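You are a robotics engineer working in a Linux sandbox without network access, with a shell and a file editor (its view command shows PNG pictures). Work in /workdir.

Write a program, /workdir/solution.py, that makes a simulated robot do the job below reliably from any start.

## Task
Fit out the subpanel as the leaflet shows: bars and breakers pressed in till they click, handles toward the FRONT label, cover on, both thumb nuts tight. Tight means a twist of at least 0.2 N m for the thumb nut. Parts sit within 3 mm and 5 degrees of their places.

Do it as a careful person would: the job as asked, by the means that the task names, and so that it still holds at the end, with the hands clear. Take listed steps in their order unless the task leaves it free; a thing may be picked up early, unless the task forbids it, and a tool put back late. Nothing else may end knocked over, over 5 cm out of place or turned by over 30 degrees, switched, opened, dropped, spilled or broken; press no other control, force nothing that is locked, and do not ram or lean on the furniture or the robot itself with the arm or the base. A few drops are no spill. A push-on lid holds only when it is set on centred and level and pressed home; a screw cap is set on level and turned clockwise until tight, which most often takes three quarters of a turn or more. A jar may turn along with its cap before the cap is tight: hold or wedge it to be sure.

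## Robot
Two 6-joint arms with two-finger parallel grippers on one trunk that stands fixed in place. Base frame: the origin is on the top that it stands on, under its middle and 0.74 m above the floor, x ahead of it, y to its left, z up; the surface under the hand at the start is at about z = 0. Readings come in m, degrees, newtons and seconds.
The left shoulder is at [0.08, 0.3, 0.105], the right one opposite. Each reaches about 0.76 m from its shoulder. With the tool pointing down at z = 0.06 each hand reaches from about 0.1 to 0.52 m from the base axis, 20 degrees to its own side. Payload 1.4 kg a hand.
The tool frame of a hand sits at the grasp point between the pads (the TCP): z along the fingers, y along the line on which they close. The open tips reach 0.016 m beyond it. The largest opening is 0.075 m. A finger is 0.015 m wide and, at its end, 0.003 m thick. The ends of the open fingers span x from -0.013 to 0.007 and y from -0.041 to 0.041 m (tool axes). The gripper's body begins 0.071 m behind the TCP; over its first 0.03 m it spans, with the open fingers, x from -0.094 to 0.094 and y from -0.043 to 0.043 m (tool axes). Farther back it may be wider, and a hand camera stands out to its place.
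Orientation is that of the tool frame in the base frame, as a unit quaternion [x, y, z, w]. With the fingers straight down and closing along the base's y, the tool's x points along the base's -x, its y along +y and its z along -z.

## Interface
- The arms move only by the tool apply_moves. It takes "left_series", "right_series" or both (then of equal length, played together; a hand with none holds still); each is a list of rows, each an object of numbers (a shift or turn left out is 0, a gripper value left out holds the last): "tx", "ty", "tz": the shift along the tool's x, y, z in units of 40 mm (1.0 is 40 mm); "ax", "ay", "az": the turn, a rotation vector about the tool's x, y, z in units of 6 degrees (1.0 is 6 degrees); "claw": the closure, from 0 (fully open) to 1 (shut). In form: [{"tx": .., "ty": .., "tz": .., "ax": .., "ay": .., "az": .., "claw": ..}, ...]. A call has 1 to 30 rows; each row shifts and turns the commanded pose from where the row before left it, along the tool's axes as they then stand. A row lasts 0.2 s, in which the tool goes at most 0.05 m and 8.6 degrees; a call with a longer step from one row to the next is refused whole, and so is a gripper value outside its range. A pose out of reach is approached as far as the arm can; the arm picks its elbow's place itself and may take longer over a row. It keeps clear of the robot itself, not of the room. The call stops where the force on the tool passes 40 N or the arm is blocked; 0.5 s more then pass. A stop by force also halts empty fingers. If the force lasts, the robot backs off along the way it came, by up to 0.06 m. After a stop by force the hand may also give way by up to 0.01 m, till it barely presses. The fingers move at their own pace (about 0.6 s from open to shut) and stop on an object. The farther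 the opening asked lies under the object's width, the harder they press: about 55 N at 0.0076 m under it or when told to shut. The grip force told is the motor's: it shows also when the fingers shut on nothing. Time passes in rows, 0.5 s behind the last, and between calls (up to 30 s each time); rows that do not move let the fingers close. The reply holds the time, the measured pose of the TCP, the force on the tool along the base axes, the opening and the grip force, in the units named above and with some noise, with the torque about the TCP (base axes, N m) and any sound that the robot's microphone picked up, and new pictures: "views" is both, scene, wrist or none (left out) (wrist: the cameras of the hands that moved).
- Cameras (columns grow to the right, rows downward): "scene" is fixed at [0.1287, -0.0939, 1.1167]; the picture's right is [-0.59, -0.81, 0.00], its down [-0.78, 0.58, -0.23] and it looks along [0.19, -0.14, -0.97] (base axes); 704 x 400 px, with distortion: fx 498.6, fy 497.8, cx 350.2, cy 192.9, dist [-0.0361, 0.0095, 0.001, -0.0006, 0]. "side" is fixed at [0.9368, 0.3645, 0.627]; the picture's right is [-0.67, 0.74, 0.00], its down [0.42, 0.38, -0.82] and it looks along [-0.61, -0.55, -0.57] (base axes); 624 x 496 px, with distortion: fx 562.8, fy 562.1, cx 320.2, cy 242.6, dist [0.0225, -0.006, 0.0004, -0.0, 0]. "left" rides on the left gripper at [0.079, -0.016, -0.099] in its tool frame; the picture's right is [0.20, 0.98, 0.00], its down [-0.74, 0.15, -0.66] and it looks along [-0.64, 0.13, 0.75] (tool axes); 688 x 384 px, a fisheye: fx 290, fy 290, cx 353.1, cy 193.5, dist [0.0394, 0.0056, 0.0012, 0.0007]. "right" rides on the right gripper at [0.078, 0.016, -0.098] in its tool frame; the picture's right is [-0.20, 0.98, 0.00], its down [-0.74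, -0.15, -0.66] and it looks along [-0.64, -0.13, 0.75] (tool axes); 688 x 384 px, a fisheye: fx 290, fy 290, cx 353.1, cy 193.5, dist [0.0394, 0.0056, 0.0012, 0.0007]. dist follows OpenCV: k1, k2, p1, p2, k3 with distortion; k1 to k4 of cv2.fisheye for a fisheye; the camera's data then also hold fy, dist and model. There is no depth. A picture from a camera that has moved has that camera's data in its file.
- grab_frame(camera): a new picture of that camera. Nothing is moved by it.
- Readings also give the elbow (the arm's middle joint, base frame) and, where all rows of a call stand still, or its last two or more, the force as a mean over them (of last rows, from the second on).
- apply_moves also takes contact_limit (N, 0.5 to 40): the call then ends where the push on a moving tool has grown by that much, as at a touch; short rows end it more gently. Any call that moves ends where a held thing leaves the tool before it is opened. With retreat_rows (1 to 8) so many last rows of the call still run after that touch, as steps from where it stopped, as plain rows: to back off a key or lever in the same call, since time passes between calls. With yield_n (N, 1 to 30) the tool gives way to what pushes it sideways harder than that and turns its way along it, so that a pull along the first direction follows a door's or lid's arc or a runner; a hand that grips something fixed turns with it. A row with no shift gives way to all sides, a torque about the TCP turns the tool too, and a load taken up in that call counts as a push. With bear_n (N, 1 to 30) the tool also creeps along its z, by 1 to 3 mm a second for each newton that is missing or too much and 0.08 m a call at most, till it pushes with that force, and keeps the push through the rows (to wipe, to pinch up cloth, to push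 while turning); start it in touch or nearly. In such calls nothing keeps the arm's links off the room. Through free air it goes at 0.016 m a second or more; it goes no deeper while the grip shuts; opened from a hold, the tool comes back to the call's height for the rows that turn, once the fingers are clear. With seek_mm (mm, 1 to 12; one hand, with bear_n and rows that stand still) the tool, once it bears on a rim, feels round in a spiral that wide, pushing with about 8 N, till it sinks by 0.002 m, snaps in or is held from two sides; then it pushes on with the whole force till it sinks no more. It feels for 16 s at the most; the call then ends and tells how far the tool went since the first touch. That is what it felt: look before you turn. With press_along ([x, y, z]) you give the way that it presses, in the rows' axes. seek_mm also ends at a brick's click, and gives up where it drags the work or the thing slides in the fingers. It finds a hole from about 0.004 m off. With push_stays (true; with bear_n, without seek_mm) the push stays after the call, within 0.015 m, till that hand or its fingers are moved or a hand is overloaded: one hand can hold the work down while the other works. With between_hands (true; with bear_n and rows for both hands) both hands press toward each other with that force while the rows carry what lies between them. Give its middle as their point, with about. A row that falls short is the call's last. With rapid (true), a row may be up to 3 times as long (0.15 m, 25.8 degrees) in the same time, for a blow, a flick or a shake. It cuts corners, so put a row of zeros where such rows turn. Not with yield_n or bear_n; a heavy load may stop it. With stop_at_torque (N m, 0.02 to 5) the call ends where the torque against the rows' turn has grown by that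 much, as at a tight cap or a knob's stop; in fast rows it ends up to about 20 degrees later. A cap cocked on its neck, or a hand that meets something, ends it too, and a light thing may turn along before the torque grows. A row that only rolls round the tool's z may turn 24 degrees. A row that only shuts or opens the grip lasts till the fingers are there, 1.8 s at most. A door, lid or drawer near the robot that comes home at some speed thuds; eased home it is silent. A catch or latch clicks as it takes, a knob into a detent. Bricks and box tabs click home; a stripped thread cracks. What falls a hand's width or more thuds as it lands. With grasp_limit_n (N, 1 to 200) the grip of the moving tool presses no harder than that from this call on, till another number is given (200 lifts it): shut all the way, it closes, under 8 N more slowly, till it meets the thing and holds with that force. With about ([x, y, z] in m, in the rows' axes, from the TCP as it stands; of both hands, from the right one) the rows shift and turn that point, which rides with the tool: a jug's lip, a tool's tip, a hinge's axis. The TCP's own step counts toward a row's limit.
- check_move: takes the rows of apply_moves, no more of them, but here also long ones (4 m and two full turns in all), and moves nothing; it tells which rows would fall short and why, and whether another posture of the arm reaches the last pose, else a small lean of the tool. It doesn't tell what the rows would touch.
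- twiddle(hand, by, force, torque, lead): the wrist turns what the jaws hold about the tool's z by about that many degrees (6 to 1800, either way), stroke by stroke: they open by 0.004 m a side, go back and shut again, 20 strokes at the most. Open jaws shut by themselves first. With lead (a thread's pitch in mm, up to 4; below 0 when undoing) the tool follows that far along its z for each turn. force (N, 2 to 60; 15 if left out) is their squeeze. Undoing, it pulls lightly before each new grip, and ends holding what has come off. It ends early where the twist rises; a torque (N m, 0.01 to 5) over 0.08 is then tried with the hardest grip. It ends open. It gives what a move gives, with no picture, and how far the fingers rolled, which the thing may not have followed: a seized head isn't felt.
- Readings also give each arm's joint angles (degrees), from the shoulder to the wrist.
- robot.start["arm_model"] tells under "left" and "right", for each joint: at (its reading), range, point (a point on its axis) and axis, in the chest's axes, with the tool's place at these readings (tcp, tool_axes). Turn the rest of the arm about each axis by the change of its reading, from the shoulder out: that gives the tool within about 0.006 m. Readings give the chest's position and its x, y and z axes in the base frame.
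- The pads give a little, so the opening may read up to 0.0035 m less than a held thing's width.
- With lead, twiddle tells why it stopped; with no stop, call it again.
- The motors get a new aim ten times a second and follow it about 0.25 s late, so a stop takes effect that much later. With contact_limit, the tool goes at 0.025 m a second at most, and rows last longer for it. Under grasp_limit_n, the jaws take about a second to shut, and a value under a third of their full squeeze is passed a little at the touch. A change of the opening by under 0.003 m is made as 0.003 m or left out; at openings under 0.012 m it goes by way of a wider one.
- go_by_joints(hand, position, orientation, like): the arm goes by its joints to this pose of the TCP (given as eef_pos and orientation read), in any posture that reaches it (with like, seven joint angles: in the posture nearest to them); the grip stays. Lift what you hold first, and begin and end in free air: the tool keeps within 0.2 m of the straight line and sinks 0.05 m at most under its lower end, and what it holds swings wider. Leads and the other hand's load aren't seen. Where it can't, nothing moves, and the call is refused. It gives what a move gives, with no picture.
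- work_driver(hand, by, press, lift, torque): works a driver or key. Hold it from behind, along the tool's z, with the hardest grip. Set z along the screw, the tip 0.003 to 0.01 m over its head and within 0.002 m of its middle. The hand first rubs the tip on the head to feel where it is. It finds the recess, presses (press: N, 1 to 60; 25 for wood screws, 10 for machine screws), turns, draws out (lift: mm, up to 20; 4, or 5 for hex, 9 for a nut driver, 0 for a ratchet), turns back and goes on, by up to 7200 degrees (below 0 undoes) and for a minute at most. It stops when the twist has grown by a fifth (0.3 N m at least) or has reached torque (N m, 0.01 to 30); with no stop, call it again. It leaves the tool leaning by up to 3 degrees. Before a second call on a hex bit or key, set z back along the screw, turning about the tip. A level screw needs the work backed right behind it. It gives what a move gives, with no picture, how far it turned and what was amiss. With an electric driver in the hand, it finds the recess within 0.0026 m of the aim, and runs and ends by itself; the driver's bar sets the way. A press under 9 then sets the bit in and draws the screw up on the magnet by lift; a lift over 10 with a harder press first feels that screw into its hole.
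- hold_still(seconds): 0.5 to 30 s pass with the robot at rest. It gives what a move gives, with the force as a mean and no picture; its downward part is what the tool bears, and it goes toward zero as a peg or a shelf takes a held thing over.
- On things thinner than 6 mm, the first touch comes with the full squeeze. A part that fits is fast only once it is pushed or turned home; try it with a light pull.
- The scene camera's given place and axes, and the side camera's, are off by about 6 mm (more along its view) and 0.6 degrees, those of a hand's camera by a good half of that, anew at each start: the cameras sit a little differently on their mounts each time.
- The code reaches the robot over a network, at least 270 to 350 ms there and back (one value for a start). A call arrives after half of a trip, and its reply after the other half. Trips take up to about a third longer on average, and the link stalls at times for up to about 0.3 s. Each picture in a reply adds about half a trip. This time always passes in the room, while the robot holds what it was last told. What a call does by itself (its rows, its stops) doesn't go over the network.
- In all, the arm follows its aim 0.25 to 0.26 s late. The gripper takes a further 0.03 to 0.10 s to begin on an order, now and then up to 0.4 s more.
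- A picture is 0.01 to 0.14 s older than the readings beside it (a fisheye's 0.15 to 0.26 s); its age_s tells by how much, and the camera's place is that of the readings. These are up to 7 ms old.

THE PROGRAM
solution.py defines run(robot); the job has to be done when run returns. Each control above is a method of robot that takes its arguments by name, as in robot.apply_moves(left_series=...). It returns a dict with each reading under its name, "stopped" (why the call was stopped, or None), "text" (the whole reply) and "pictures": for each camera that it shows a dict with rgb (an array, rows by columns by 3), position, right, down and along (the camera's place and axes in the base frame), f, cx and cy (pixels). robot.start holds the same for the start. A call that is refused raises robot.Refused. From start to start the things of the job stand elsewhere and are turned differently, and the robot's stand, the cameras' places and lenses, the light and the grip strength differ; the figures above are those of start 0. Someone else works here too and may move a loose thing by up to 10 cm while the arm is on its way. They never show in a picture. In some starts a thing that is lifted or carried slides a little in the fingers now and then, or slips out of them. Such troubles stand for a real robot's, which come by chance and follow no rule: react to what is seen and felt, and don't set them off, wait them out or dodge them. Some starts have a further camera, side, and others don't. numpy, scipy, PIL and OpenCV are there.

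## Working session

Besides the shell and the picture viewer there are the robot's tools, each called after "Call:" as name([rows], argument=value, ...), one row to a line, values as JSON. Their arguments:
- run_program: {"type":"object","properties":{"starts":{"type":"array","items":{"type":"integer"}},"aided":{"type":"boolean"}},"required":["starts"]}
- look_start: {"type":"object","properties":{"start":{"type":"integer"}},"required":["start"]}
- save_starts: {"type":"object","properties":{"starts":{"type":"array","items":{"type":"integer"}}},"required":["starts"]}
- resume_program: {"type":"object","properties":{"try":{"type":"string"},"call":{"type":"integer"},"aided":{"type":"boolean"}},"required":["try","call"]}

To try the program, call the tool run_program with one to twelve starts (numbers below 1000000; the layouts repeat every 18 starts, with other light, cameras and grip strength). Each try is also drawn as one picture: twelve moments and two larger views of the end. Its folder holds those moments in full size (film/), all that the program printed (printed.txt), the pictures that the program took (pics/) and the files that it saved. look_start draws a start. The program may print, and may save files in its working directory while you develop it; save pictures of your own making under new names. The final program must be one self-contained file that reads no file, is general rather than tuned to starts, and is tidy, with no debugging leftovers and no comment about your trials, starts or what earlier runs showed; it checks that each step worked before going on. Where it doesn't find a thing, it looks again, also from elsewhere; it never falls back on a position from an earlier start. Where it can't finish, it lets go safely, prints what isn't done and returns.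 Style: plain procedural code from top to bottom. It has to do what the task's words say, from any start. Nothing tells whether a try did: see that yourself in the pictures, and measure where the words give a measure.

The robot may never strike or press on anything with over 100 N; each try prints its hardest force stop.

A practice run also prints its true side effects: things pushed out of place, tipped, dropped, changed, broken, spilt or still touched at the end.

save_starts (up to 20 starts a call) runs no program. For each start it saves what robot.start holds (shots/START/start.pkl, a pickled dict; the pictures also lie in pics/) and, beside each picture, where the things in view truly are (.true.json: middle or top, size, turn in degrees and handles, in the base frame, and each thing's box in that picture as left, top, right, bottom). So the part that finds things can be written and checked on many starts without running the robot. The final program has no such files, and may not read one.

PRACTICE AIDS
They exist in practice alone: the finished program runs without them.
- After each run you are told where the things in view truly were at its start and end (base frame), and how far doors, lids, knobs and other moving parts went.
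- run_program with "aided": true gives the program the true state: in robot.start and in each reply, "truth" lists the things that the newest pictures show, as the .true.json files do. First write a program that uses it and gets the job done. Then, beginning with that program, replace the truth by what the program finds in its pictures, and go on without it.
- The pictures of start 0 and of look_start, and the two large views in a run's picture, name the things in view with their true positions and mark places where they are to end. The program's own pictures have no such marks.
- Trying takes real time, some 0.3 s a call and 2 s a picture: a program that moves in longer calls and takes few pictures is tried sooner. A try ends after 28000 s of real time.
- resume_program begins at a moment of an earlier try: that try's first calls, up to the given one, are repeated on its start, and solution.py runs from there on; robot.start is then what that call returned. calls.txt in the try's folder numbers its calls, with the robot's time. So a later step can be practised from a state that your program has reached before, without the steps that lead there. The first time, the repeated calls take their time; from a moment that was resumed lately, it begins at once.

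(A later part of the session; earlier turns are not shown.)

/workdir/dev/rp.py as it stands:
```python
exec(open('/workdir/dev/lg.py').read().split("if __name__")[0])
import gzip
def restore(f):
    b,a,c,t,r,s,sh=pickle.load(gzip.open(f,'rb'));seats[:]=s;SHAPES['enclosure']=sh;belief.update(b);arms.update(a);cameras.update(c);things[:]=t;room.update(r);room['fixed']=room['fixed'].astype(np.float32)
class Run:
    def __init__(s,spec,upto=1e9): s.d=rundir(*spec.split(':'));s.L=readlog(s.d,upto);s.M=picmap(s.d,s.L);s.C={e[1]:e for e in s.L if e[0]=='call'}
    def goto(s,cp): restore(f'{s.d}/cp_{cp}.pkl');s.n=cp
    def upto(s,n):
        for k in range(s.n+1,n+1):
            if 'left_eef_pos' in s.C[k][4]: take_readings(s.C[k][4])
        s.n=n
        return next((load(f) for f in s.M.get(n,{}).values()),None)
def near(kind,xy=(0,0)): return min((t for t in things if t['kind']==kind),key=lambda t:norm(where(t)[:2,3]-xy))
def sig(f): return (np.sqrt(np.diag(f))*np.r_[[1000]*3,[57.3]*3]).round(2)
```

```bash
cd /workdir && cat src/65_finding.py src/67_fallen.py
```

```text
# ---------------------------------------------------------------- finding things

POLE = np.array([-0.02, 0.0])


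def stances_for(kind):
    """The poses in which a thing can rest on the table, the usual ones first."""
    turns = [np.eye(4)]
    if kind in PAINT:
        turns += [spin(Y, 90), spin(Y, -90), spin(X, 90), spin(X, -90)]
    elif kind in BARS:
        turns += [spin(X, 90), spin(X, 180), spin(Y, 90), spin(Y, -90)]
    elif kind == "nut":
        turns += [spin(X, 180), spin(Y, 90)]
    corners = [transform(turn, SHAPES[kind]["points"]) for turn in turns]
    return [shift(*-(c.max(0) + c.min(0))[:2] / 2, -c[:, Z].min()) @ turn for turn, c in zip(turns, corners)]


def levelled(pose, stance):
    """The pose flat on the table, in this stance, that is nearest to a pose."""
    level = pose @ inv(stance)
    return shift(*level[:2, 3]) @ spin(Z, np.degrees(np.arctan2(level[1, 0], level[0, 0]))) @ stance


def is_round(kind, pose):
    """Whether a thing that rests so looks the same however it is turned on the table."""
    return kind == "nut" and abs(pose[Z, Z]) > 0.7


STANCES = {kind: stances_for(kind) for kind in SHAPES}


def misfit(seen, colour):
    """From 0 to 1: how unlike a colour, in light or shade, are the colours seen (relative to the table's)."""
    wanted = np.asarray(colour, np.float32) / np.float32(TABLE)
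    light, wanted_light = seen.mean(-1, keepdims=True), wanted.mean(-1, keepdims=True)
    tint, wanted_tint = (seen - light) / (light + 0.15), (wanted - wanted_light) / (wanted_light + 0.15)
    share = (tint * wanted_tint).sum(-1, keepdims=True) / ((wanted_tint ** 2).sum(-1, keepdims=True) + 1e-6)
    off_tint = norm(tint - np.clip(share, 0.55, 1.3) * wanted_tint, axis=-1)
    lighter = np.log((light + 0.1) / (wanted_light + 0.1))
    off_light = np.maximum(-lighter - 0.65, (lighter - 0.25) * (wanted_light < 0.5))[..., 0]
    return np.clip(np.maximum((off_tint - 0.08) / 0.22, off_light / 0.3), 0, 1)


def robot_spheres(camera):
    """Centres, in the camera's frame, and radii of spheres that cover the robot, save the camera's own hand."""
    spheres = [(*POLE, 0.02, 0.065)]
    for hand, arm in arms.items():
        chain = [link[:3, 3] for link in arm["parent"]["pose"] @ np.array(links(hand, arm["joints"]))]
        spheres += [(x, 0.3 * SIDE[hand] + y, 0, 0.035) for x in (0.025, 0.06) for y in np.linspace(-0.09, 0.09, 7)]
        joints = [chain[0] * (1, 1, 0), *chain[1:5]][:4 if camera["parent"] is arm else 5]
        spheres += [(*p, 0.06) for a, b in zip(joints, joints[1:]) for p in np.linspace(a, b, 7)]
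        if camera["parent"] is not arm:
            spheres += [(*p, 0.025) for p in transform(where(arm), hand_points(hand, arm["width"])[::2])]
    spheres = np.array(spheres)
    centres = transform(inv(where(camera)), spheres[:, :3])
    outside = norm(centres, axis=1) > 1.2 * spheres[:, 3]
    return centres[outside], spheres[outside, 3]


def compare(picture, camera, without=()):
    """Set a picture against what is known: for each pixel, its colour and how far that is unexplained."""
    height, width = picture["rgb"].shape[:2]
    pixels = np.stack(np.meshgrid(np.arange(width), np.arange(height)), -1).reshape(-1, 2).astype(float)
    rays, scene, eye = sight_lines(picture, pixels), scenery(camera, without), where(camera)
    depth, body, _, colour, _ = map(np.concatenate, zip(*(cast(scene, some) for some in np.array_split(rays, 12))))
    places = transform(eye, rays * depth[:, None])
    shown = in_picture(picture, pixels, 1) & (np.abs(places[:, :2] - (0.4, 0)) < (0.5, 0.85)).all(1)
    shown &= ~np.isin(body, range(len(arms)))
    for sphere in zip(*robot_spheres(camera)):
        shown &= ~passes_near(rays, sphere[0][None], sphere[1])[:, 0]
    colours = cv2.GaussianBlur(picture["rgb"].astype(np.float32), (0, 0), 0.7).reshape(-1, 3)
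    bare = colours[shown & (body < 0) & (np.abs(places[:, :2] - (0.3, 0)) < (0.25, 0.4)).all(1)]
    bare = bare if len(bare) > 500 else colours
    low, high = np.quantile(bare.sum(1), (0.5, 0.85))
    seen = colours / np.median(bare[(bare.sum(1) >= low) & (bare.sum(1) <= high)], 0)
    odd = misfit(seen, colour * np.where(body < 0, 1.15, 1)[:, None]) * shown
    return {"picture": picture, "camera": camera, "scene": scene, "eye": eye, "size": (height, width),
            "rays": rays, "depth": depth, "body": body, "shown": shown, "seen": seen, "odd": odd,
            "grain": max(1.5, 0.0035 * picture["f"] / eye[Z, 3]), "merits": {}}


def top_view(shape, stance):
    """Some points of a shape that show from above, their colours, and a ring round it at its foot and top."""
    corners = transform(stance, shape["points"])
    spots = np.random.default_rng(0).uniform(corners.min(0), corners.max(0), (1500, 3))
    eye = shift(z=3.0) @ DOWN
    rays = transform(inv(eye), spots)
    rays /= norm(rays, axis=1, keepdims=True)
    coarse = {"shape": assemble([s for s in shape["solids"] if s["radius"] > 0.009])}
    depth, body, _, colour, _ = cast({"table": inv(eye), "bodies": [(coarse, inv(eye) @ stance)]}, rays)
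    chosen = []
    for paint in np.unique(colour[body == 0], axis=0):
        alike = np.flatnonzero((body == 0) & (colour == paint).all(1))
        chosen += list(alike[:round(np.sqrt(len(alike)) * 0.8)])
    points = transform(eye, rays[chosen] * depth[chosen, None])
    grid = np.array(list(itertools.product((-1, -0.5, 0, 0.5, 1), repeat=2)))
    border = grid[(np.abs(grid) == 1).sum(1) == 1] * (corners.max(0)[:2] + 0.006)
    rings = [np.c_[border, np.full(len(border), z)] for z in (0, np.median(points[:, Z]))]
    return np.concatenate([points, *rings]), colour[chosen]


def pixel_numbers(view, points):
    """Where points of the base frame fall in a view's arrays; the corner pixel stands for all outside."""
    pixels = np.rint(project(view["picture"], transform(inv(view["eye"]), points))).astype(int)
    return np.where(in_picture(view["picture"], pixels, 1), pixels @ (1, view["size"][1]), 0)


def free_of_solids(view, margin):
    """Which pixels lie more than a margin from every known thing and from every patch of plainly odd colour."""
    taken = ((view["body"] >= 0) | (view["odd"] > 0.9) | ~view["shown"]).reshape(view["size"]).astype(np.uint8)
    taken = cv2.morphologyEx(taken, cv2.MORPH_OPEN, np.ones((int(2 * view["grain"]) | 1,) * 2))
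    return cv2.dilate(taken, np.ones((int(2 * margin) | 1,) * 2)) == 0


def busy(view):
    """From 0 to 1 for each pixel on the open table: how much fine detail it has."""
    light, grain = view["seen"].mean(1).reshape(view["size"]).astype(np.float32), view["grain"]
    soft = cv2.GaussianBlur(light, (0, 0), grain)
    detail = cv2.GaussianBlur(np.abs(light - soft) / (soft + 0.1), (0, 0), grain / 2)
    return (np.clip(detail / 0.06, 0, 1) * free_of_solids(view, 2 * grain)).ravel()


def silvery(view):
    """From 0 to 1 for each pixel on the open table: how clearly it is in a narrow streak that is bluer than around."""
    colours, grain = 150 * view["seen"].reshape(*view["size"], 3).astype(np.float32), view["grain"]
    blue = cv2.GaussianBlur(blueness(colours), (0, 0), grain / 3) * free_of_solids(view, 3)
    blue -= cv2.morphologyEx(blue, cv2.MORPH_OPEN, np.ones((int(7 * grain) | 1,) * 2))
    return (np.clip((blue - 0.01) / 0.03, 0, 1) * free_of_solids(view, 3)).ravel()


def merit(view, colour):
    """For each pixel, how much speaks for a new surface of this colour there."""
    colour = tuple(colour)
    if colour not in view["merits"]:
        news = 0.2 * busy(view) + 0.9 * silvery(view) if colour == SILVER else view["odd"]
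        view["merits"][colour] = (news - 1.6 * misfit(view["seen"], colour)) * view["shown"]
    return view["merits"][colour]


def rough_scores(view, guess, poses):
    """How well the colours seen suit a guess's top view at each of these poses: 1 at best."""
    points, colours = guess["top"]
    numbers = pixel_numbers(view, transform(poses, points).reshape(-1, 3)).reshape(len(poses), -1).T
    inside = sum(merit(view, colour)[row] for colour, row in zip(colours, numbers))
    around = np.maximum(merit(view, guess["main colour"])[numbers[len(colours):]], 0).reshape(2, -1, len(poses))
    return inside / len(guess["telling"]) - 0.8 * around.min(0).mean(0)


def guesses_for(view, kind, shape, stance, places):
    """The places and turns at which a thing in this stance might lie, judged by colour alone."""
    points, colours = top_view(shape, stance)
    telling = np.flatnonzero((misfit(colours / TABLE, TABLE) > 0.5) | (kind == "silver") & (colours == SILVER).all(1))
    anchor = telling[norm(points[telling, :2], axis=1).argmin()]
    guess = {"kind": kind, "shape": shape, "stance": stance, "top": (points, colours), "telling": telling,
             "main colour": np.median(colours[telling], 0)}
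    anchors = np.c_[places, np.full(len(places), points[anchor, Z])]
    places = places[merit(view, colours[anchor])[pixel_numbers(view, anchors)] > 0.4]
    if not len(places):
        return []
    count = 1 if is_round(kind, stance) else 72 if shape["radius"] > 0.1 else 36
    turns = spin(Z, np.arange(count) * 360 / count) @ shift(*-points[anchor, :2])
    scores = np.block([[rough_scores(view, guess, shift(*some.T) @ turn)
                        for some in np.array_split(places, len(places) // 2000 + 1)] for turn in turns])
    guesses = []
    for quarter in np.array_split(np.arange(count), min(count, 4)):
        best, turn = scores[quarter].max(0), quarter[scores[quarter].argmax(0)]
        for _ in range(14):
            i = best.argmax()
            if best[i] > 0.25:
                guesses.append({**guess, "pose": shift(*places[i]) @ turns[turn[i]], "score": best[i]})
                best[norm(places - places[i], axis=1) < 0.02] = 0
    return guesses


def cover_up(view, shape, pose):
    """The pixels at which a shape with this pose in the camera would show, with its depth and colour there."""
    near = np.flatnonzero(passes_near(view["rays"], transform(pose, shape["middle"])[None], shape["radius"])[:, 0])
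    alone = {**view["scene"], "bodies": [({"shape": shape}, pose)]}
    depth, body, part, colour, normal = cast(alone, view["rays"][near])
    colour[shape["radii"][part] * view["picture"]["f"] < 3 * depth] = shape["solids"][0]["colour"]
    colour[(colour == SILVER).all(1) & (normal @ view["scene"]["table"][:3, Z] < 0.7)] = TABLE
    shows = (body == 0) & (depth < view["depth"][near]) & view["shown"][near]
    return near[shows], depth[shows], colour[shows], shows.sum() / max((body == 0).sum(), 1)


def try_guess(view, guess):
    """Fit a guess's edges, then reckon how much of the picture it explains. None if too little of it shows."""
    pose = guess["pose"] @ guess["stance"]
    turn = 0.01 if is_round(guess["kind"], pose) else 3 if guess["shape"]["radius"] > 0.1 else 6
    prior = on_table(pose, 3.5, turn) + spread(1.5, 1.5, 1.5, 0.7, 0.7, 0.7)
    fit = fit_pose(view["picture"], view["scene"], guess, inv(view["eye"]) @ pose, prior)
    if not fit:
        return None
    pixels, depth, colour, share = cover_up(view, guess["shape"], fit["pose"])
    corners = project(view["picture"], transform(fit["pose"], guess["shape"]["points"]))
    if share * in_picture(view["picture"], corners).mean() ** 2 < 0.65:
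        return None
    wrong = misfit(view["seen"][pixels], colour)
    gains, telling = view["odd"][pixels] - wrong, misfit(colour / TABLE, TABLE)
    if guess["kind"] == "silver":
        telling = (colour == SILVER).all(1)
        gains = telling * (1.6 * np.maximum(merit(view, SILVER)[pixels], 0) - 0.6)
    return {**guess, **fit, "pixels": pixels, "depth": depth, "wrong": wrong,
            "gain": gains.sum(), "telling": telling.sum()}


def times_refuted(kind, pose):
    return sum(other == kind and norm(place - pose[:2, 3]) < 0.03 for other, place in room["refuted"])


def is_convincing(view, found):
    """Whether a find fits well enough and stands clear of the known things.

    It has to fit the better the odder its stance is, the farther it lies from the enclosure, and where
    it lies deep in other clutter, such as a leaflet with its pictures of the parts.
    """
    shape, pose = found["shape"], levelled(view["eye"] @ found["pose"], found["stance"])
    needed = {"enclosure": 0.42, "cover": 0.55, "silver": 0.45}.get(found["kind"], 0.66)
    needed += 0.12 * (likelihood(found) == 0) + 0.05 * times_refuted(found["kind"], pose)
    if enclosure():
        needed += 1.5 * max(norm((pose - where(enclosure()))[:2, 3]) - 0.45, 0)
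    if found["kind"] in (*BARS, "nut"):
        needed += 0.3 * (widen(room["fixed"], 0.02)[cells(pose[:3, 3])] > 0.155)
    if found["kind"] in ("enclosure", "cover"):
        coloured = found["wrong"].mean() < 0.35
    else:
        coloured = found["gain"] > 0.4 * found["telling"]
    core = 0.7 * shape["points"] + 0.3 * shape["middle"]
    under = map_things()[cells(transform(pose, core))]
    return found["support"] > needed and coloured and np.mean(under > 0.004) < 0.25


def identify(view, kind, pose):
    """Breakers differ only on top: the colour, and the turn from this pose in the camera, that suit the view best."""
    options = [(kind, 0)] + [(other, turn) for other in sorted(set(wanted_kinds())) for turn in (0, 180)
                             if kind in PAINT and family(other) == family(kind)]
    gains = []
    for other, turn in options:
        pixels, _, colour, _ = cover_up(view, SHAPES[other], pose @ spin(Z, turn))
        gains.append((view["odd"][pixels] - misfit(view["seen"][pixels], colour)).sum())
    gains[0] += 5 + 0.002 * len(pixels)
    return options[np.argmax(gains)]


def adopt(view, found):
    """Add a find to the known things, set flat on the table, and mark its pixels as explained."""
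    kind, turn = identify(view, found["kind"], found["pose"])
    pose = levelled(view["eye"] @ found["pose"], found["stance"]) @ spin(Z, turn)
    thing = next((t for t in things if t["kind"] == kind and t["lost"] and not t["seated"]), None)
    if thing is None:
        thing = new_frame(None, pose, MODEL_ERROR, kind=kind, shape=SHAPES[kind], lost=True, seated=False, failures=[])
        things.append(thing)
    reset_frame(thing, None, pose, on_table(pose, 8, 0.01 if is_round(kind, pose) else 3))
    thing["fallen"] = False
    for other in things:
        other["lost"] &= other is not thing and not (other["parent"] is thing and other["seated"])
    room["ground"].append(pose[:2, 3])
    sight(view["picture"], view["camera"], thing)
    view["scene"] = scenery(view["camera"])
    for key, values in (("odd", found["wrong"]), ("depth", found["depth"]), ("body", len(things) + 1)):
        view[key][found["pixels"]] = values
    view["merits"] = {}
    return thing


def loose_parts():
    return [t for t in things if not t["lost"] and not t["seated"] and t["kind"] != "enclosure"]


def family(kind):
    """The narrow breakers differ in little but their handles' colour, so one may be taken for another."""
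    return "breaker" if kind in PAINT and kind != "green" else kind


def wanted_kinds():
    return [seat["kind"] for seat in seats if not seat["part"]]


def missing_kinds():
    """The kinds of which something may yet have to be found."""
    known, wanted = [family(part["kind"]) for part in loose_parts()], wanted_kinds()
    short = {kind for kind in wanted if known.count(family(kind)) < [*map(family, wanted)].count(family(kind))}
    return sorted(short) + ["enclosure"] * (not enclosure())


def enclosure():
    return next((t for t in things if t["kind"] == "enclosure" and not t["lost"]), None)


def places_around(middle, reach, step):
    spans = [np.arange(m - r, m + r, step) for m, r in zip(middle, np.broadcast_to(reach, 2))]
    return np.stack(np.meshgrid(*spans), -1).reshape(-1, 2)


def likelihood(guess):
    """Parts mostly stand upright, sometimes lie on a side, and only seldom rest otherwise."""
    x, y, z = np.round(guess["stance"][Z, :3])
    on_side = x if guess["kind"] in PAINT else y * (guess["kind"] in BARS)
    return 1.0 if z > 0 else 0.5 * abs(on_side)


def may_rest(kind, stance):
    """Whether a stance is worth looking for: the odd ones once a part was lost, a bar on end only if it was left so."""
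    lost = [where(thing) for thing in things if thing["lost"] and thing["kind"] == kind]
    if kind in BARS and abs(stance[Z, X]) > 0.9:
        return any(pose[Z, :3] @ stance[Z, :3] > 0.9 for pose in lost)
    return bool(lost) or len(room["in vain"]) > 20 or likelihood({"kind": kind, "stance": stance}) > 0


def all_guesses(view, kinds, places):
    return [guess for kind in sorted(set(kinds)) for stance in STANCES[kind] if may_rest(kind, stance)
            for guess in guesses_for(view, kind, SHAPES[kind], stance, places)]


def promise(guess):
    return guess["score"] + 0.5 * likelihood(guess)


def find(view, kinds, places):
    """Look among these places for missing things of these kinds, the plainest first."""
    guesses = all_guesses(view, set(kinds) & set(missing_kinds()), places)
    for _ in range(20):
        guesses = [g for g in guesses if g["kind"] in missing_kinds() and g["score"] > 0.25]
        guesses.sort(key=promise, reverse=True)
        if not guesses:
            return
        reach = 0.4 * guesses[0]["shape"]["radius"] + 0.006
        near = [g for g in guesses if norm(g["pose"][:2, 3] - guesses[0]["pose"][:2, 3]) < reach]
        rivals = [g for k, g in enumerate(near) if sum(other["stance"] is g["stance"] for other in near[:k]) < 2][:8]
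        guesses = [g for g in guesses if not any(g is rival for rival in rivals)]
        finds = [found for found in (try_guess(view, rival) for rival in rivals) if found]
        size = max([len(found["pixels"]) for found in finds], default=1)
        best = max(finds, key=lambda f: f["gain"] / size + f["support"] + 0.2 * likelihood(f), default=None)
        if best and is_convincing(view, best):
            adopt(view, best)
            for guess in guesses:
                guess["score"] = rough_scores(view, guess, guess["pose"][None])[0]


# ---------------------------------------------------------------- finding a part that has fallen onto other things
# It may lie in any pose, so many poses are tried, and improved, against several views at once.

TUMBLED = spread(2, 2, 2, 3, 3, 3)


def aspect(picture, shape, turn, random):
    """How a shape looks when turned so: points on its faces, with colour and area, and points on its edges."""
    distance = 0.15 + 2 * shape["radius"]
    pose = shift(z=distance) @ turn @ shift(*-shape["middle"])
    frame, background = {"shape": shape}, {"table": shift(z=9.0) @ DOWN, "bodies": []}
    rays = np.c_[random.uniform(-1, 1, (2500, 2)) * shape["radius"], np.full(2500, distance)]
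    rays /= norm(rays, axis=1, keepdims=True)
    depth, body, _, colour, _ = cast({**background, "bodies": [(frame, pose)]}, rays)
    hits = np.flatnonzero(body == 0)
    share = (colour[hits, :1] == colour[hits, 0]).sum(1) ** 0.5
    chosen = random.choice(len(hits), 48, p=1 / share / (1 / share).sum())
    areas = share[chosen] / share[chosen].sum() * 4 * len(hits) / len(rays)
    chosen, edges = hits[chosen], outline(picture, background, frame, pose, 1.5)
    rim = random.choice(len(edges["points"]), 64, len(edges["points"]) < 64)
    return {"way": turn[Z, :3], "faces": transform(inv(pose), rays[chosen] * depth[chosen, None]), "areas": areas,
            "colours": colour[chosen], "edges": edges["points"][rim], "across": edges["across"][rim] @ turn[:2, :3],
            "length": len(edges["points"]) * 1.5 * distance / picture["f"] / shape["radius"]}


def aspects_of(picture, shape):
    """The aspects of a shape from all round, with its colours numbered. Areas and lengths go by its radius."""
    random, steps = np.random.default_rng(0), np.arange(0.5, 160)
    turns = spin(X, np.degrees(np.arccos(1 - steps / 80))) @ spin(Z, 137.5 * steps)
    every = [aspect(picture, shape, turn, random) for turn in turns]
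    aspects = {key: np.array([one[key] for one in every]) for key in every[0]}
    palette, numbers = np.unique(aspects["colours"].reshape(-1, 3), axis=0, return_inverse=True)
    return {**aspects, "palette": palette, "colours": numbers.reshape(len(turns), -1), "shape": shape}


def blurred(view, palette, blur):
    """A view with the merit of each colour, and the slope of the brightness, at every pixel and at this blur."""
    merits = [(view["odd"] - 1.6 * misfit(view["seen"], colour)) * view["shown"] for colour in palette]
    merits = [cv2.GaussianBlur(np.float32(sharp).reshape(view["size"]), (0, 0), blur / 2).ravel() for sharp in merits]
    slopes = colour_slopes({"rgb": view["picture"]["rgb"]}, blur).reshape(-1, 2, 4)[..., :3].sum(-1)
    return {**view, "merits": np.array(merits), "slopes": slopes}


def meet_view(view, points):
    """The pixels of points given in the camera's frame, their numbers in the view, and which of them would show."""
    pixels = project(view["picture"], points)
    numbers = np.where(in_picture(view["picture"], pixels, 1), np.rint(pixels).astype(int) @ (1, view["size"][1]), 0)
    return pixels, numbers, view["shown"][numbers] & (norm(points, axis=-1) < view["depth"][numbers] + 0.004)


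def agreement(view, aspects, poses):
    """For each pose of a part: how far its colours explain a blurred view, and its edges are found there."""
    poses = inv(view["eye"]) @ poses
    ways = np.einsum("ki,kij->kj", transform(poses, [aspects["shape"]["middle"]])[:, 0], poses[:, :3, :3])
    k = (ways @ aspects["way"].T).argmax(1)
    _, numbers, shows = meet_view(view, transform(poses, aspects["faces"][k]))
    explained = (view["merits"][aspects["colours"][k], numbers] * shows * aspects["areas"][k]).sum(1)
    pixels, numbers, shows = meet_view(view, transform(poses, aspects["edges"][k]))
    across = project(view["picture"], transform(poses, aspects["edges"][k] + 0.001 * aspects["across"][k])) - pixels
    slopes = view["slopes"][numbers]
    sharpness = np.abs((slopes * across).sum(-1)) / (norm(across, axis=-1) + 1e-9)
    found = np.minimum(sharpness / 0.3, 1) * (sharpness / (norm(slopes, axis=-1) + 1e-9)) ** 4
    return explained + ((0.14 * found - 0.04) * shows).mean(1) * aspects["length"][k]


def pose_scores(views, aspects, poses):
    return np.concatenate([np.mean([agreement(view, aspects, some) for view in views], 0)
                           for some in np.array_split(poses, len(poses) // 1000 + 1)])


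def random_turns(random, sigmas):
    """Pure turns, each by a random rotation vector of about this size in degrees."""
    turns = np.tile(np.eye(4), (len(sigmas), 1, 1))
    turns[:, :3, :3] = Rotation.from_rotvec(random.normal(size=(len(sigmas), 3)) * sigmas, degrees=True).as_matrix()
    return turns


def first_poses(views, aspects, part, place, random):
    """Poses around a place that rest on what is known there.

    Some are any way round, with the part's most telling colour where the views show it; some are much as it last was.
    """
    colour = PAINT.get(part["kind"], part["shape"]["solids"][0]["colour"])
    spots = places_around(place, 0.14, 0.004)
    spots = np.concatenate([np.c_[spots, np.full(len(spots), z)] for z in np.arange(0.002, 0.12, 0.004)])
    votes = np.zeros(len(spots))
    for view in views:
        _, numbers, shows = meet_view(view, transform(inv(view["eye"]), spots))
        votes += np.maximum(blurred(view, [colour], 3)["merits"][0, numbers], -0.3) * shows
    spots = spots[np.argsort(-votes)]
    marks = aspects["faces"][(aspects["palette"][aspects["colours"]] == colour).all(-1)]
    points, heights = random.choice(aspects["faces"].reshape(-1, 3), 150), map_things()
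    lowest, highest, poses = -widen(-heights, 0.004), widen(heights, 0.008), []
    for _ in range(20):
        marked = (shift(*spots[(600 * random.random(2000) ** 2).astype(int)].T)
                  @ random_turns(random, np.full((2000, 3), 500)) @ shift(*-random.choice(marks, 2000).T))
        poses += [marked[(headroom(lowest, marked, points) > -0.007) & (headroom(highest, marked, points) < 0.008)]]
        moves = shift(*(place - where(part)[:2, 3] + 0.05 * random.normal(size=(400, 2))).T)
        poses += [moves @ where(part) @ random_turns(random, np.tile((18, 8, 15), (400, 1)))]
        poses[-1][:, Z, 3] -= headroom(heights, poses[-1], points)
    return np.concatenate(poses)


def likeliest_pose(views, part, place):
    """The pose of a lost part, around a place, that suits the views best; and its score."""
    random, shape = np.random.default_rng(len(room["refuted"])), part["shape"]
    aspects = aspects_of(views[-1]["picture"], shape)
    poses = first_poses(views, aspects, part, place, random)
    for count, variants, rounds, blur in ((400, 8, 4, 5), (130, 12, 6, 3), (40, 20, 8, 2), (10, 40, 10, 1.3)):
        soft = [blurred(view, aspects["palette"], blur) for view in views]
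        poses = poses[np.argsort(-pose_scores(soft, aspects, poses))[:count]]
        for _ in range(rounds):
            sizes = 0.0012 * blur * random.random((count * variants, 1)) * (random.random((count * variants, 6)) < 0.5)
            sizes[::variants] = 0
            pivots = shift(*random.choice(shape["points"], len(sizes)).T)
            turns = pivots @ random_turns(random, np.degrees(sizes[:, 3:] / shape["radius"])) @ inv(pivots)
            tries = np.repeat(poses, variants, 0) @ shift(*random.normal(0, sizes[:, :3]).T) @ turns
            scores = pose_scores(soft, aspects, tries).reshape(count, variants)
            poses = tries[np.arange(count) * variants + scores.argmax(1)]
    return poses[scores.max(1).argmax()], scores.max()
```

```bash
cd /workdir && cat src/50_room.py; cat exp/si1.py; cat exp/rr.py
```

```text
# ---------------------------------------------------------------- room to move in

CELL = 0.002
MAP_CORNER = np.array([-0.3, -0.9])
MAP_SIZE = (560, 860)
room = {"fixed": np.zeros(MAP_SIZE, np.float32), "calibrated": False, "surveyed": False,
        "ground": [],  # places where things have been seen to stand
        "shunned": [],  # places where setting a part down has failed
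        "in vain": [],  # places where a look found nothing
        "refuted": []}  # kinds and places of finds that a closer look did not bear out


def cells(points):
    """Map indices under points."""
    index = np.rint(np.nan_to_num((points[..., :2] - MAP_CORNER) / CELL)).astype(int)
    return np.clip(index[..., 0], 0, MAP_SIZE[0] - 1), np.clip(index[..., 1], 0, MAP_SIZE[1] - 1)


def draw_blocks(blocks):
    """Height map of convex blocks, each given by its corners."""
    heights = np.zeros(MAP_SIZE, np.float32)
    for corners in sorted(blocks, key=lambda c: c[:, Z].max()):
        footprint = cv2.convexHull(np.rint((corners[:, :2] - MAP_CORNER)[:, ::-1] / CELL * 16).astype(np.int32))
        cv2.fillConvexPoly(heights, footprint, float(corners[:, Z].max()), shift=4)
    return heights


def pillar(place, radius, height):
    """The corners of a round block."""
    return np.c_[circle(radius, 12) + place, np.full(12, height)]


def widen(heights, radius):
    size = 2 * round(radius / CELL) + 1
    return cv2.dilate(heights, cv2.getStructuringElement(cv2.MORPH_ELLIPSE, (size, size)))


def map_things(without=None):
    """The heights of the known things."""
    blocks = []
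    for thing in things:
        if thing is not without and not thing["lost"] and not is_held(thing):
            pose = where(thing)
            blocks += [transform(pose, s["points"]) for s in thing["shape"]["solids"]]
    return draw_blocks(blocks)


def height_map(without=None):
    """The heights of all that stands on the table."""
    return np.maximum(room["fixed"], map_things(without))


def is_held(thing):
    return any(arm["holds"] is thing for arm in arms.values())


def hand_points(hand, width):
    """Points, in the tool frame, on the fingers, the gripper's body, its motor and its camera."""
    depths = [section[0] for section in FINGER_SECTIONS]
    points = []
    for z in (15.9, 10, 3, -4, -11, -18, -25, -32, -39, -45):
        x0, x1, y0, y1 = (np.interp(-z, np.negative(depths), [section[i][j] for section in FINGER_SECTIONS])
                          for i in (1, 2) for j in (0, 1))
        rim = [(x, y1) for x in np.linspace(x0, x1, int((x1 - x0) / 18) + 2)] + [(x0, y0)] * (z < -20)
        points += [(x, s * (500 * width + y), z) for x, y in rim for s in (-1, 1)]
    points += [(x, s * (500 * width + y), -51)
               for x in (-96, -87, -78, -69, -45, -20, 7) for y in (3, 13, 24) for s in (-1, 1)]
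    points += itertools.product((-94, -41, 12), np.linspace(-45, 45, 7), (-71,))
    points += itertools.product((-94, -60), (-45, 0, 45), (-101,))
    points += [(a - 44, b, z) for a, b in circle(38, 8) for z in (-130, -165, -200)]
    points += itertools.product((66, 98), -16 * SIDE[hand] + np.array([-15, 15]), (-88, -122))
    points += [(x, -10 * SIDE[hand], -104) for x in (15, 40)]
    return np.array(points) / 1000


def part_points(shape):
    """Points spread along a shape's longer edges."""
    points = []
    for a, b in shape["edges"]:
        if norm(b - a) > 0.008:
            points += list(np.linspace(a, b, int(norm(b - a) / 0.02) + 2))
    return np.array(points)[np.unique(np.round(np.array(points) / 0.008), axis=0, return_index=True)[1]]


def load_points(arm, width):
    """Points, in the tool frame, on a hand and on what it holds."""
    part = arm["holds"]
    held = transform(part["pose"], part_points(part["shape"])) if part else np.zeros((0, 3))
    return np.r_[hand_points(arm["hand"], width), held]


def headroom(heights, poses, points):
    """For each pose, the least height of the points over what is under them."""
    placed = transform(poses, points)
    return (placed[..., Z] - heights[cells(placed)]).min(-1)


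def arm_headroom(arm, joints, heights):
    """The same for the forearm and the wrist."""
    chain = links(arm["hand"], joints)
    elbow, wrist, hand = (chain[k][..., :3, 3] for k in (2, 3, 4))
    placed = np.stack([hand, wrist, (2 * wrist + elbow) / 3, (wrist + 2 * elbow) / 3], -2)
    outside = norm(placed[..., :2] - shoulder(arm["hand"])[:2], axis=-1) > 0.12
    return np.where(outside, placed[..., Z] - 0.045 - heights[cells(placed)], 1.0).min(-1)


def self_clearance(arm, joints, points):
    """How much farther the hand's points are from the upper arm and the shoulder than the robot demands."""
    chain = links(arm["hand"], joints)
    x, y, z = np.moveaxis(transform(inv(chain[1]) @ chain[-1], points), -1, 0)
    along = np.clip(z, 0, UPPER_ARM)
    return (np.sqrt(x * x + y * y + (z - along) ** 2) - 0.058 + 0.2 * np.minimum(along, 0.1)).min(-1)


def raised(arm, pose, rise):
    """Joint readings with the tool so much higher, leaning outward only as far as it must; None if it can't be."""
    outward = pose[:2, 3] - shoulder(arm["hand"])[:2]
    heading = spin(Z, np.degrees(np.arctan2(outward[1], outward[0])))
    leans = heading @ spin(Y, -np.arange(0.0, min(60, 1 + 900 * rise), 1.5)) @ inv(heading)
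    joints = joints_for(arm, shift(*pose[:3, 3] + (0, 0, rise)) @ leans @ shift(*-pose[:3, 3]) @ pose)
    fine = np.flatnonzero(room_in_joints(joints) > (1.5 if rise else -2))
    return joints[fine[0]] if len(fine) else None


def between(start, end, step=0.015, turn=4.0):
    """Poses along the straight way from one pose to another, without the first."""
    distance, angle = apart(start, end)
    twist = to_twist(inv(start) @ end)
    count = int(max(distance / step, angle / turn)) + 1
    return np.array([start @ from_twist(twist * k / count) for k in range(1, count + 1)])


def swing(start, end):
    """Joint readings along the straight way between two of them."""
    return np.linspace(start, end, int((np.abs(end - start) / (2, 2, 2, 4, 4, 6)).max()) + 2)


def room_along(arm, way, heights, points):
    """The least room that the arm and its load have on a way."""
    return min(headroom(heights, tool_at(arm, way), points).min(), arm_headroom(arm, way, heights).min(),
               0.015 + self_clearance(arm, way, points).min())


def column(arm, pose, rise):
    """Joint readings for the tool ever higher over a pose, from this rise on, as far as the joints allow."""
    steps = (raised(arm, pose, height) for height in np.arange(rise, 0.36, 0.015))
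    return list(itertools.takewhile(lambda joints: joints is not None, steps))


def level_way(arm, up, down, heights, points):
    """A way up one column, straight across and down the other, as low as is safe; with the room on it."""
    levels = [tool_at(arm, np.array(steps))[:, Z, 3] for steps in (up, down)]
    best, best_room = None, -np.inf
    for level in np.arange(min(levels[0][0], levels[1][0]), 0.4, 0.015):
        i, j = (np.abs(steps - level).argmin() for steps in levels)
        across = swing(up[i], down[j])
        spare = room_along(arm, across, heights, points)
        if spare > best_room:
            best, best_room = [*up[:i], *across, *down[:j][::-1]], spare
        if best_room > 0.02:
            break
    return best, best_room


def detour(arm, up, down, heights, points):
    """The same by way of a posture aside, for where something tall is in the way."""
    middle = (up[0] + down[0]) / 2
    middle[1:5] = 5, 90, 55, 0
    asides = middle + np.random.default_rng(0).uniform(-1, 1, (100, 6)) * (35, 30, 35, 30, 25, 40)
    best, best_room = None, -np.inf
    for aside in asides[(room_in_joints(asides) > 3) & (tool_at(arm, asides)[:, Z, 3] < 0.35)]:
        if best_room < min(0.02, room_along(arm, aside[None], heights, points)):
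            rooms = [[min(room_along(arm, swing(joints, aside), heights, points), 0.021) for joints in steps[::2]]
                     for steps in (up, down)]
            i, j = (2 * np.argmax(spares) for spares in rooms)
            if min(map(max, rooms)) > best_room:
                best = [*up[:i], *swing(up[i], aside), *swing(aside, down[j]), *down[:j][::-1]]
                best_room = min(map(max, rooms))
    return best, best_room


def find_way(arm, goal, rise=0.0):
    """Joint readings that take the tool up, across and down to so much above a goal; None if no way is clear."""
    up, down = column(arm, where(arm), 0.0), column(arm, goal, rise)
    heights, points = height_map(), load_points(arm, arm["width"])
    for margin, planner in itertools.product((0.016, 0.006), (level_way, detour)) if up and down else ():
        way, spare = planner(arm, up, down, widen(heights, margin), points)
        if spare > 0.004:
            return np.array(way[1:])
    return None


exec(open('/workdir/exp/rr.py').read())
import pickle
out=[]
_compare=compare
def compare(picture,camera,without=()):
    if not without and camera['parent'] is not None and enclosure():
        sil=[t for t in things if t['kind']=='silver'];was=[t['lost'] for t in sil]
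        for t in sil: t['lost']=True
        view=_compare(picture,camera);B=busy(view).reshape(view['size'])
        c=transform(where(camera['parent']),[[0,0,.13]])[0,:2]
        G=[g for st in STANCES['silver'][:2] for g in guesses_for(view,'silver',SHAPES['silver'],st,places_around(c,0.15,0.004))];G.sort(key=promise,reverse=True)
        for _ in range(4):
            if not G: break
            nr=[g for g in G if norm(g['pose'][:2,3]-G[0]['pose'][:2,3])<.022]
            riv=[g for k,g in enumerate(nr) if sum(o['stance'] is g['stance'] for o in nr[:k])<2];G=[g for g in G if not any(g is r for r in nr)]
            for g in riv:
                f=try_guess(view,g)
                if not f: continue
                m=np.zeros(view['size'],np.uint8);m.ravel()[f['pixels']]=1;k=lambda n:cv2.dilate(m,np.ones((int(2*n*view['grain'])|1,)*2))
                ring=(k(5)>0)&(k(2.5)==0);free=free_of_solids(view,2*view['grain'])
                p=levelled(view['eye']@f['pose'],f['stance']);mid=transform(p,SHAPES['silver']['middle'])[:2]
                fx=room['fixed'];out.append(dict(spec=spec,call=rb.n,st=int(g['stance'] is STANCES['silver'][1]),xy=mid,d=norm(mid-TR[:2]),su=f['support'],count=f['count'],gain=f['gain']/max(f['telling'],1),inside=B[m>0].mean(),around=B[ring&free].mean() if (ring&free).any() else 1,free=free[ring].mean(),ok=bool(is_convincing(view,f)),ok2=bool(is_convincing(view,{**f,'gain':1e9})),surprise=f['surprise']))
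        for t,w in zip(sil,was): t['lost']=w
    return _compare(picture,camera,without)
for spec in sys.argv[2:]:
    rb=Replay(spec,0,135);rb.start=dict(rb.R.L[0][1],pictures={c:load(f) for c,f in rb.R.M[0].items()})
    TR=next(t['centre'] for t in truth(int(spec.split(':')[1])%18) if 'silver' in t['name'])
    try: survey(rb)
    except (SystemExit,Setback): pass
    pickle.dump(out,open(sys.argv[1],'wb'));print(spec,len(out),flush=True)
# faithful replay of a stretch of a try:  Replay(spec,cp)
exec(open('/workdir/dev/rp.py').read())
class Refused(Exception): pass
class Replay:
    Refused=Refused
    def __init__(s,spec,cp,upto=1e9):
        s.R=Run(spec,upto);s.R.goto(cp);s.n=cp;s.end=upto
    def _next(s,name,k):
        s.n+=1
        if s.n>s.end: raise SystemExit
        e=s.R.C[s.n];r=dict(e[4]);r['pictures']={c:load(f) for c,f in s.R.M.get(s.n,{}).items()}
        if e[2]!=name or any(len(v)!=len(e[3].get(a,[])) for a,v in k.items() if a.endswith('series')): print('DIVERGED',s.n,name)
        return r
    def __getattr__(s,name): return lambda **k:s._next(name,k)
```

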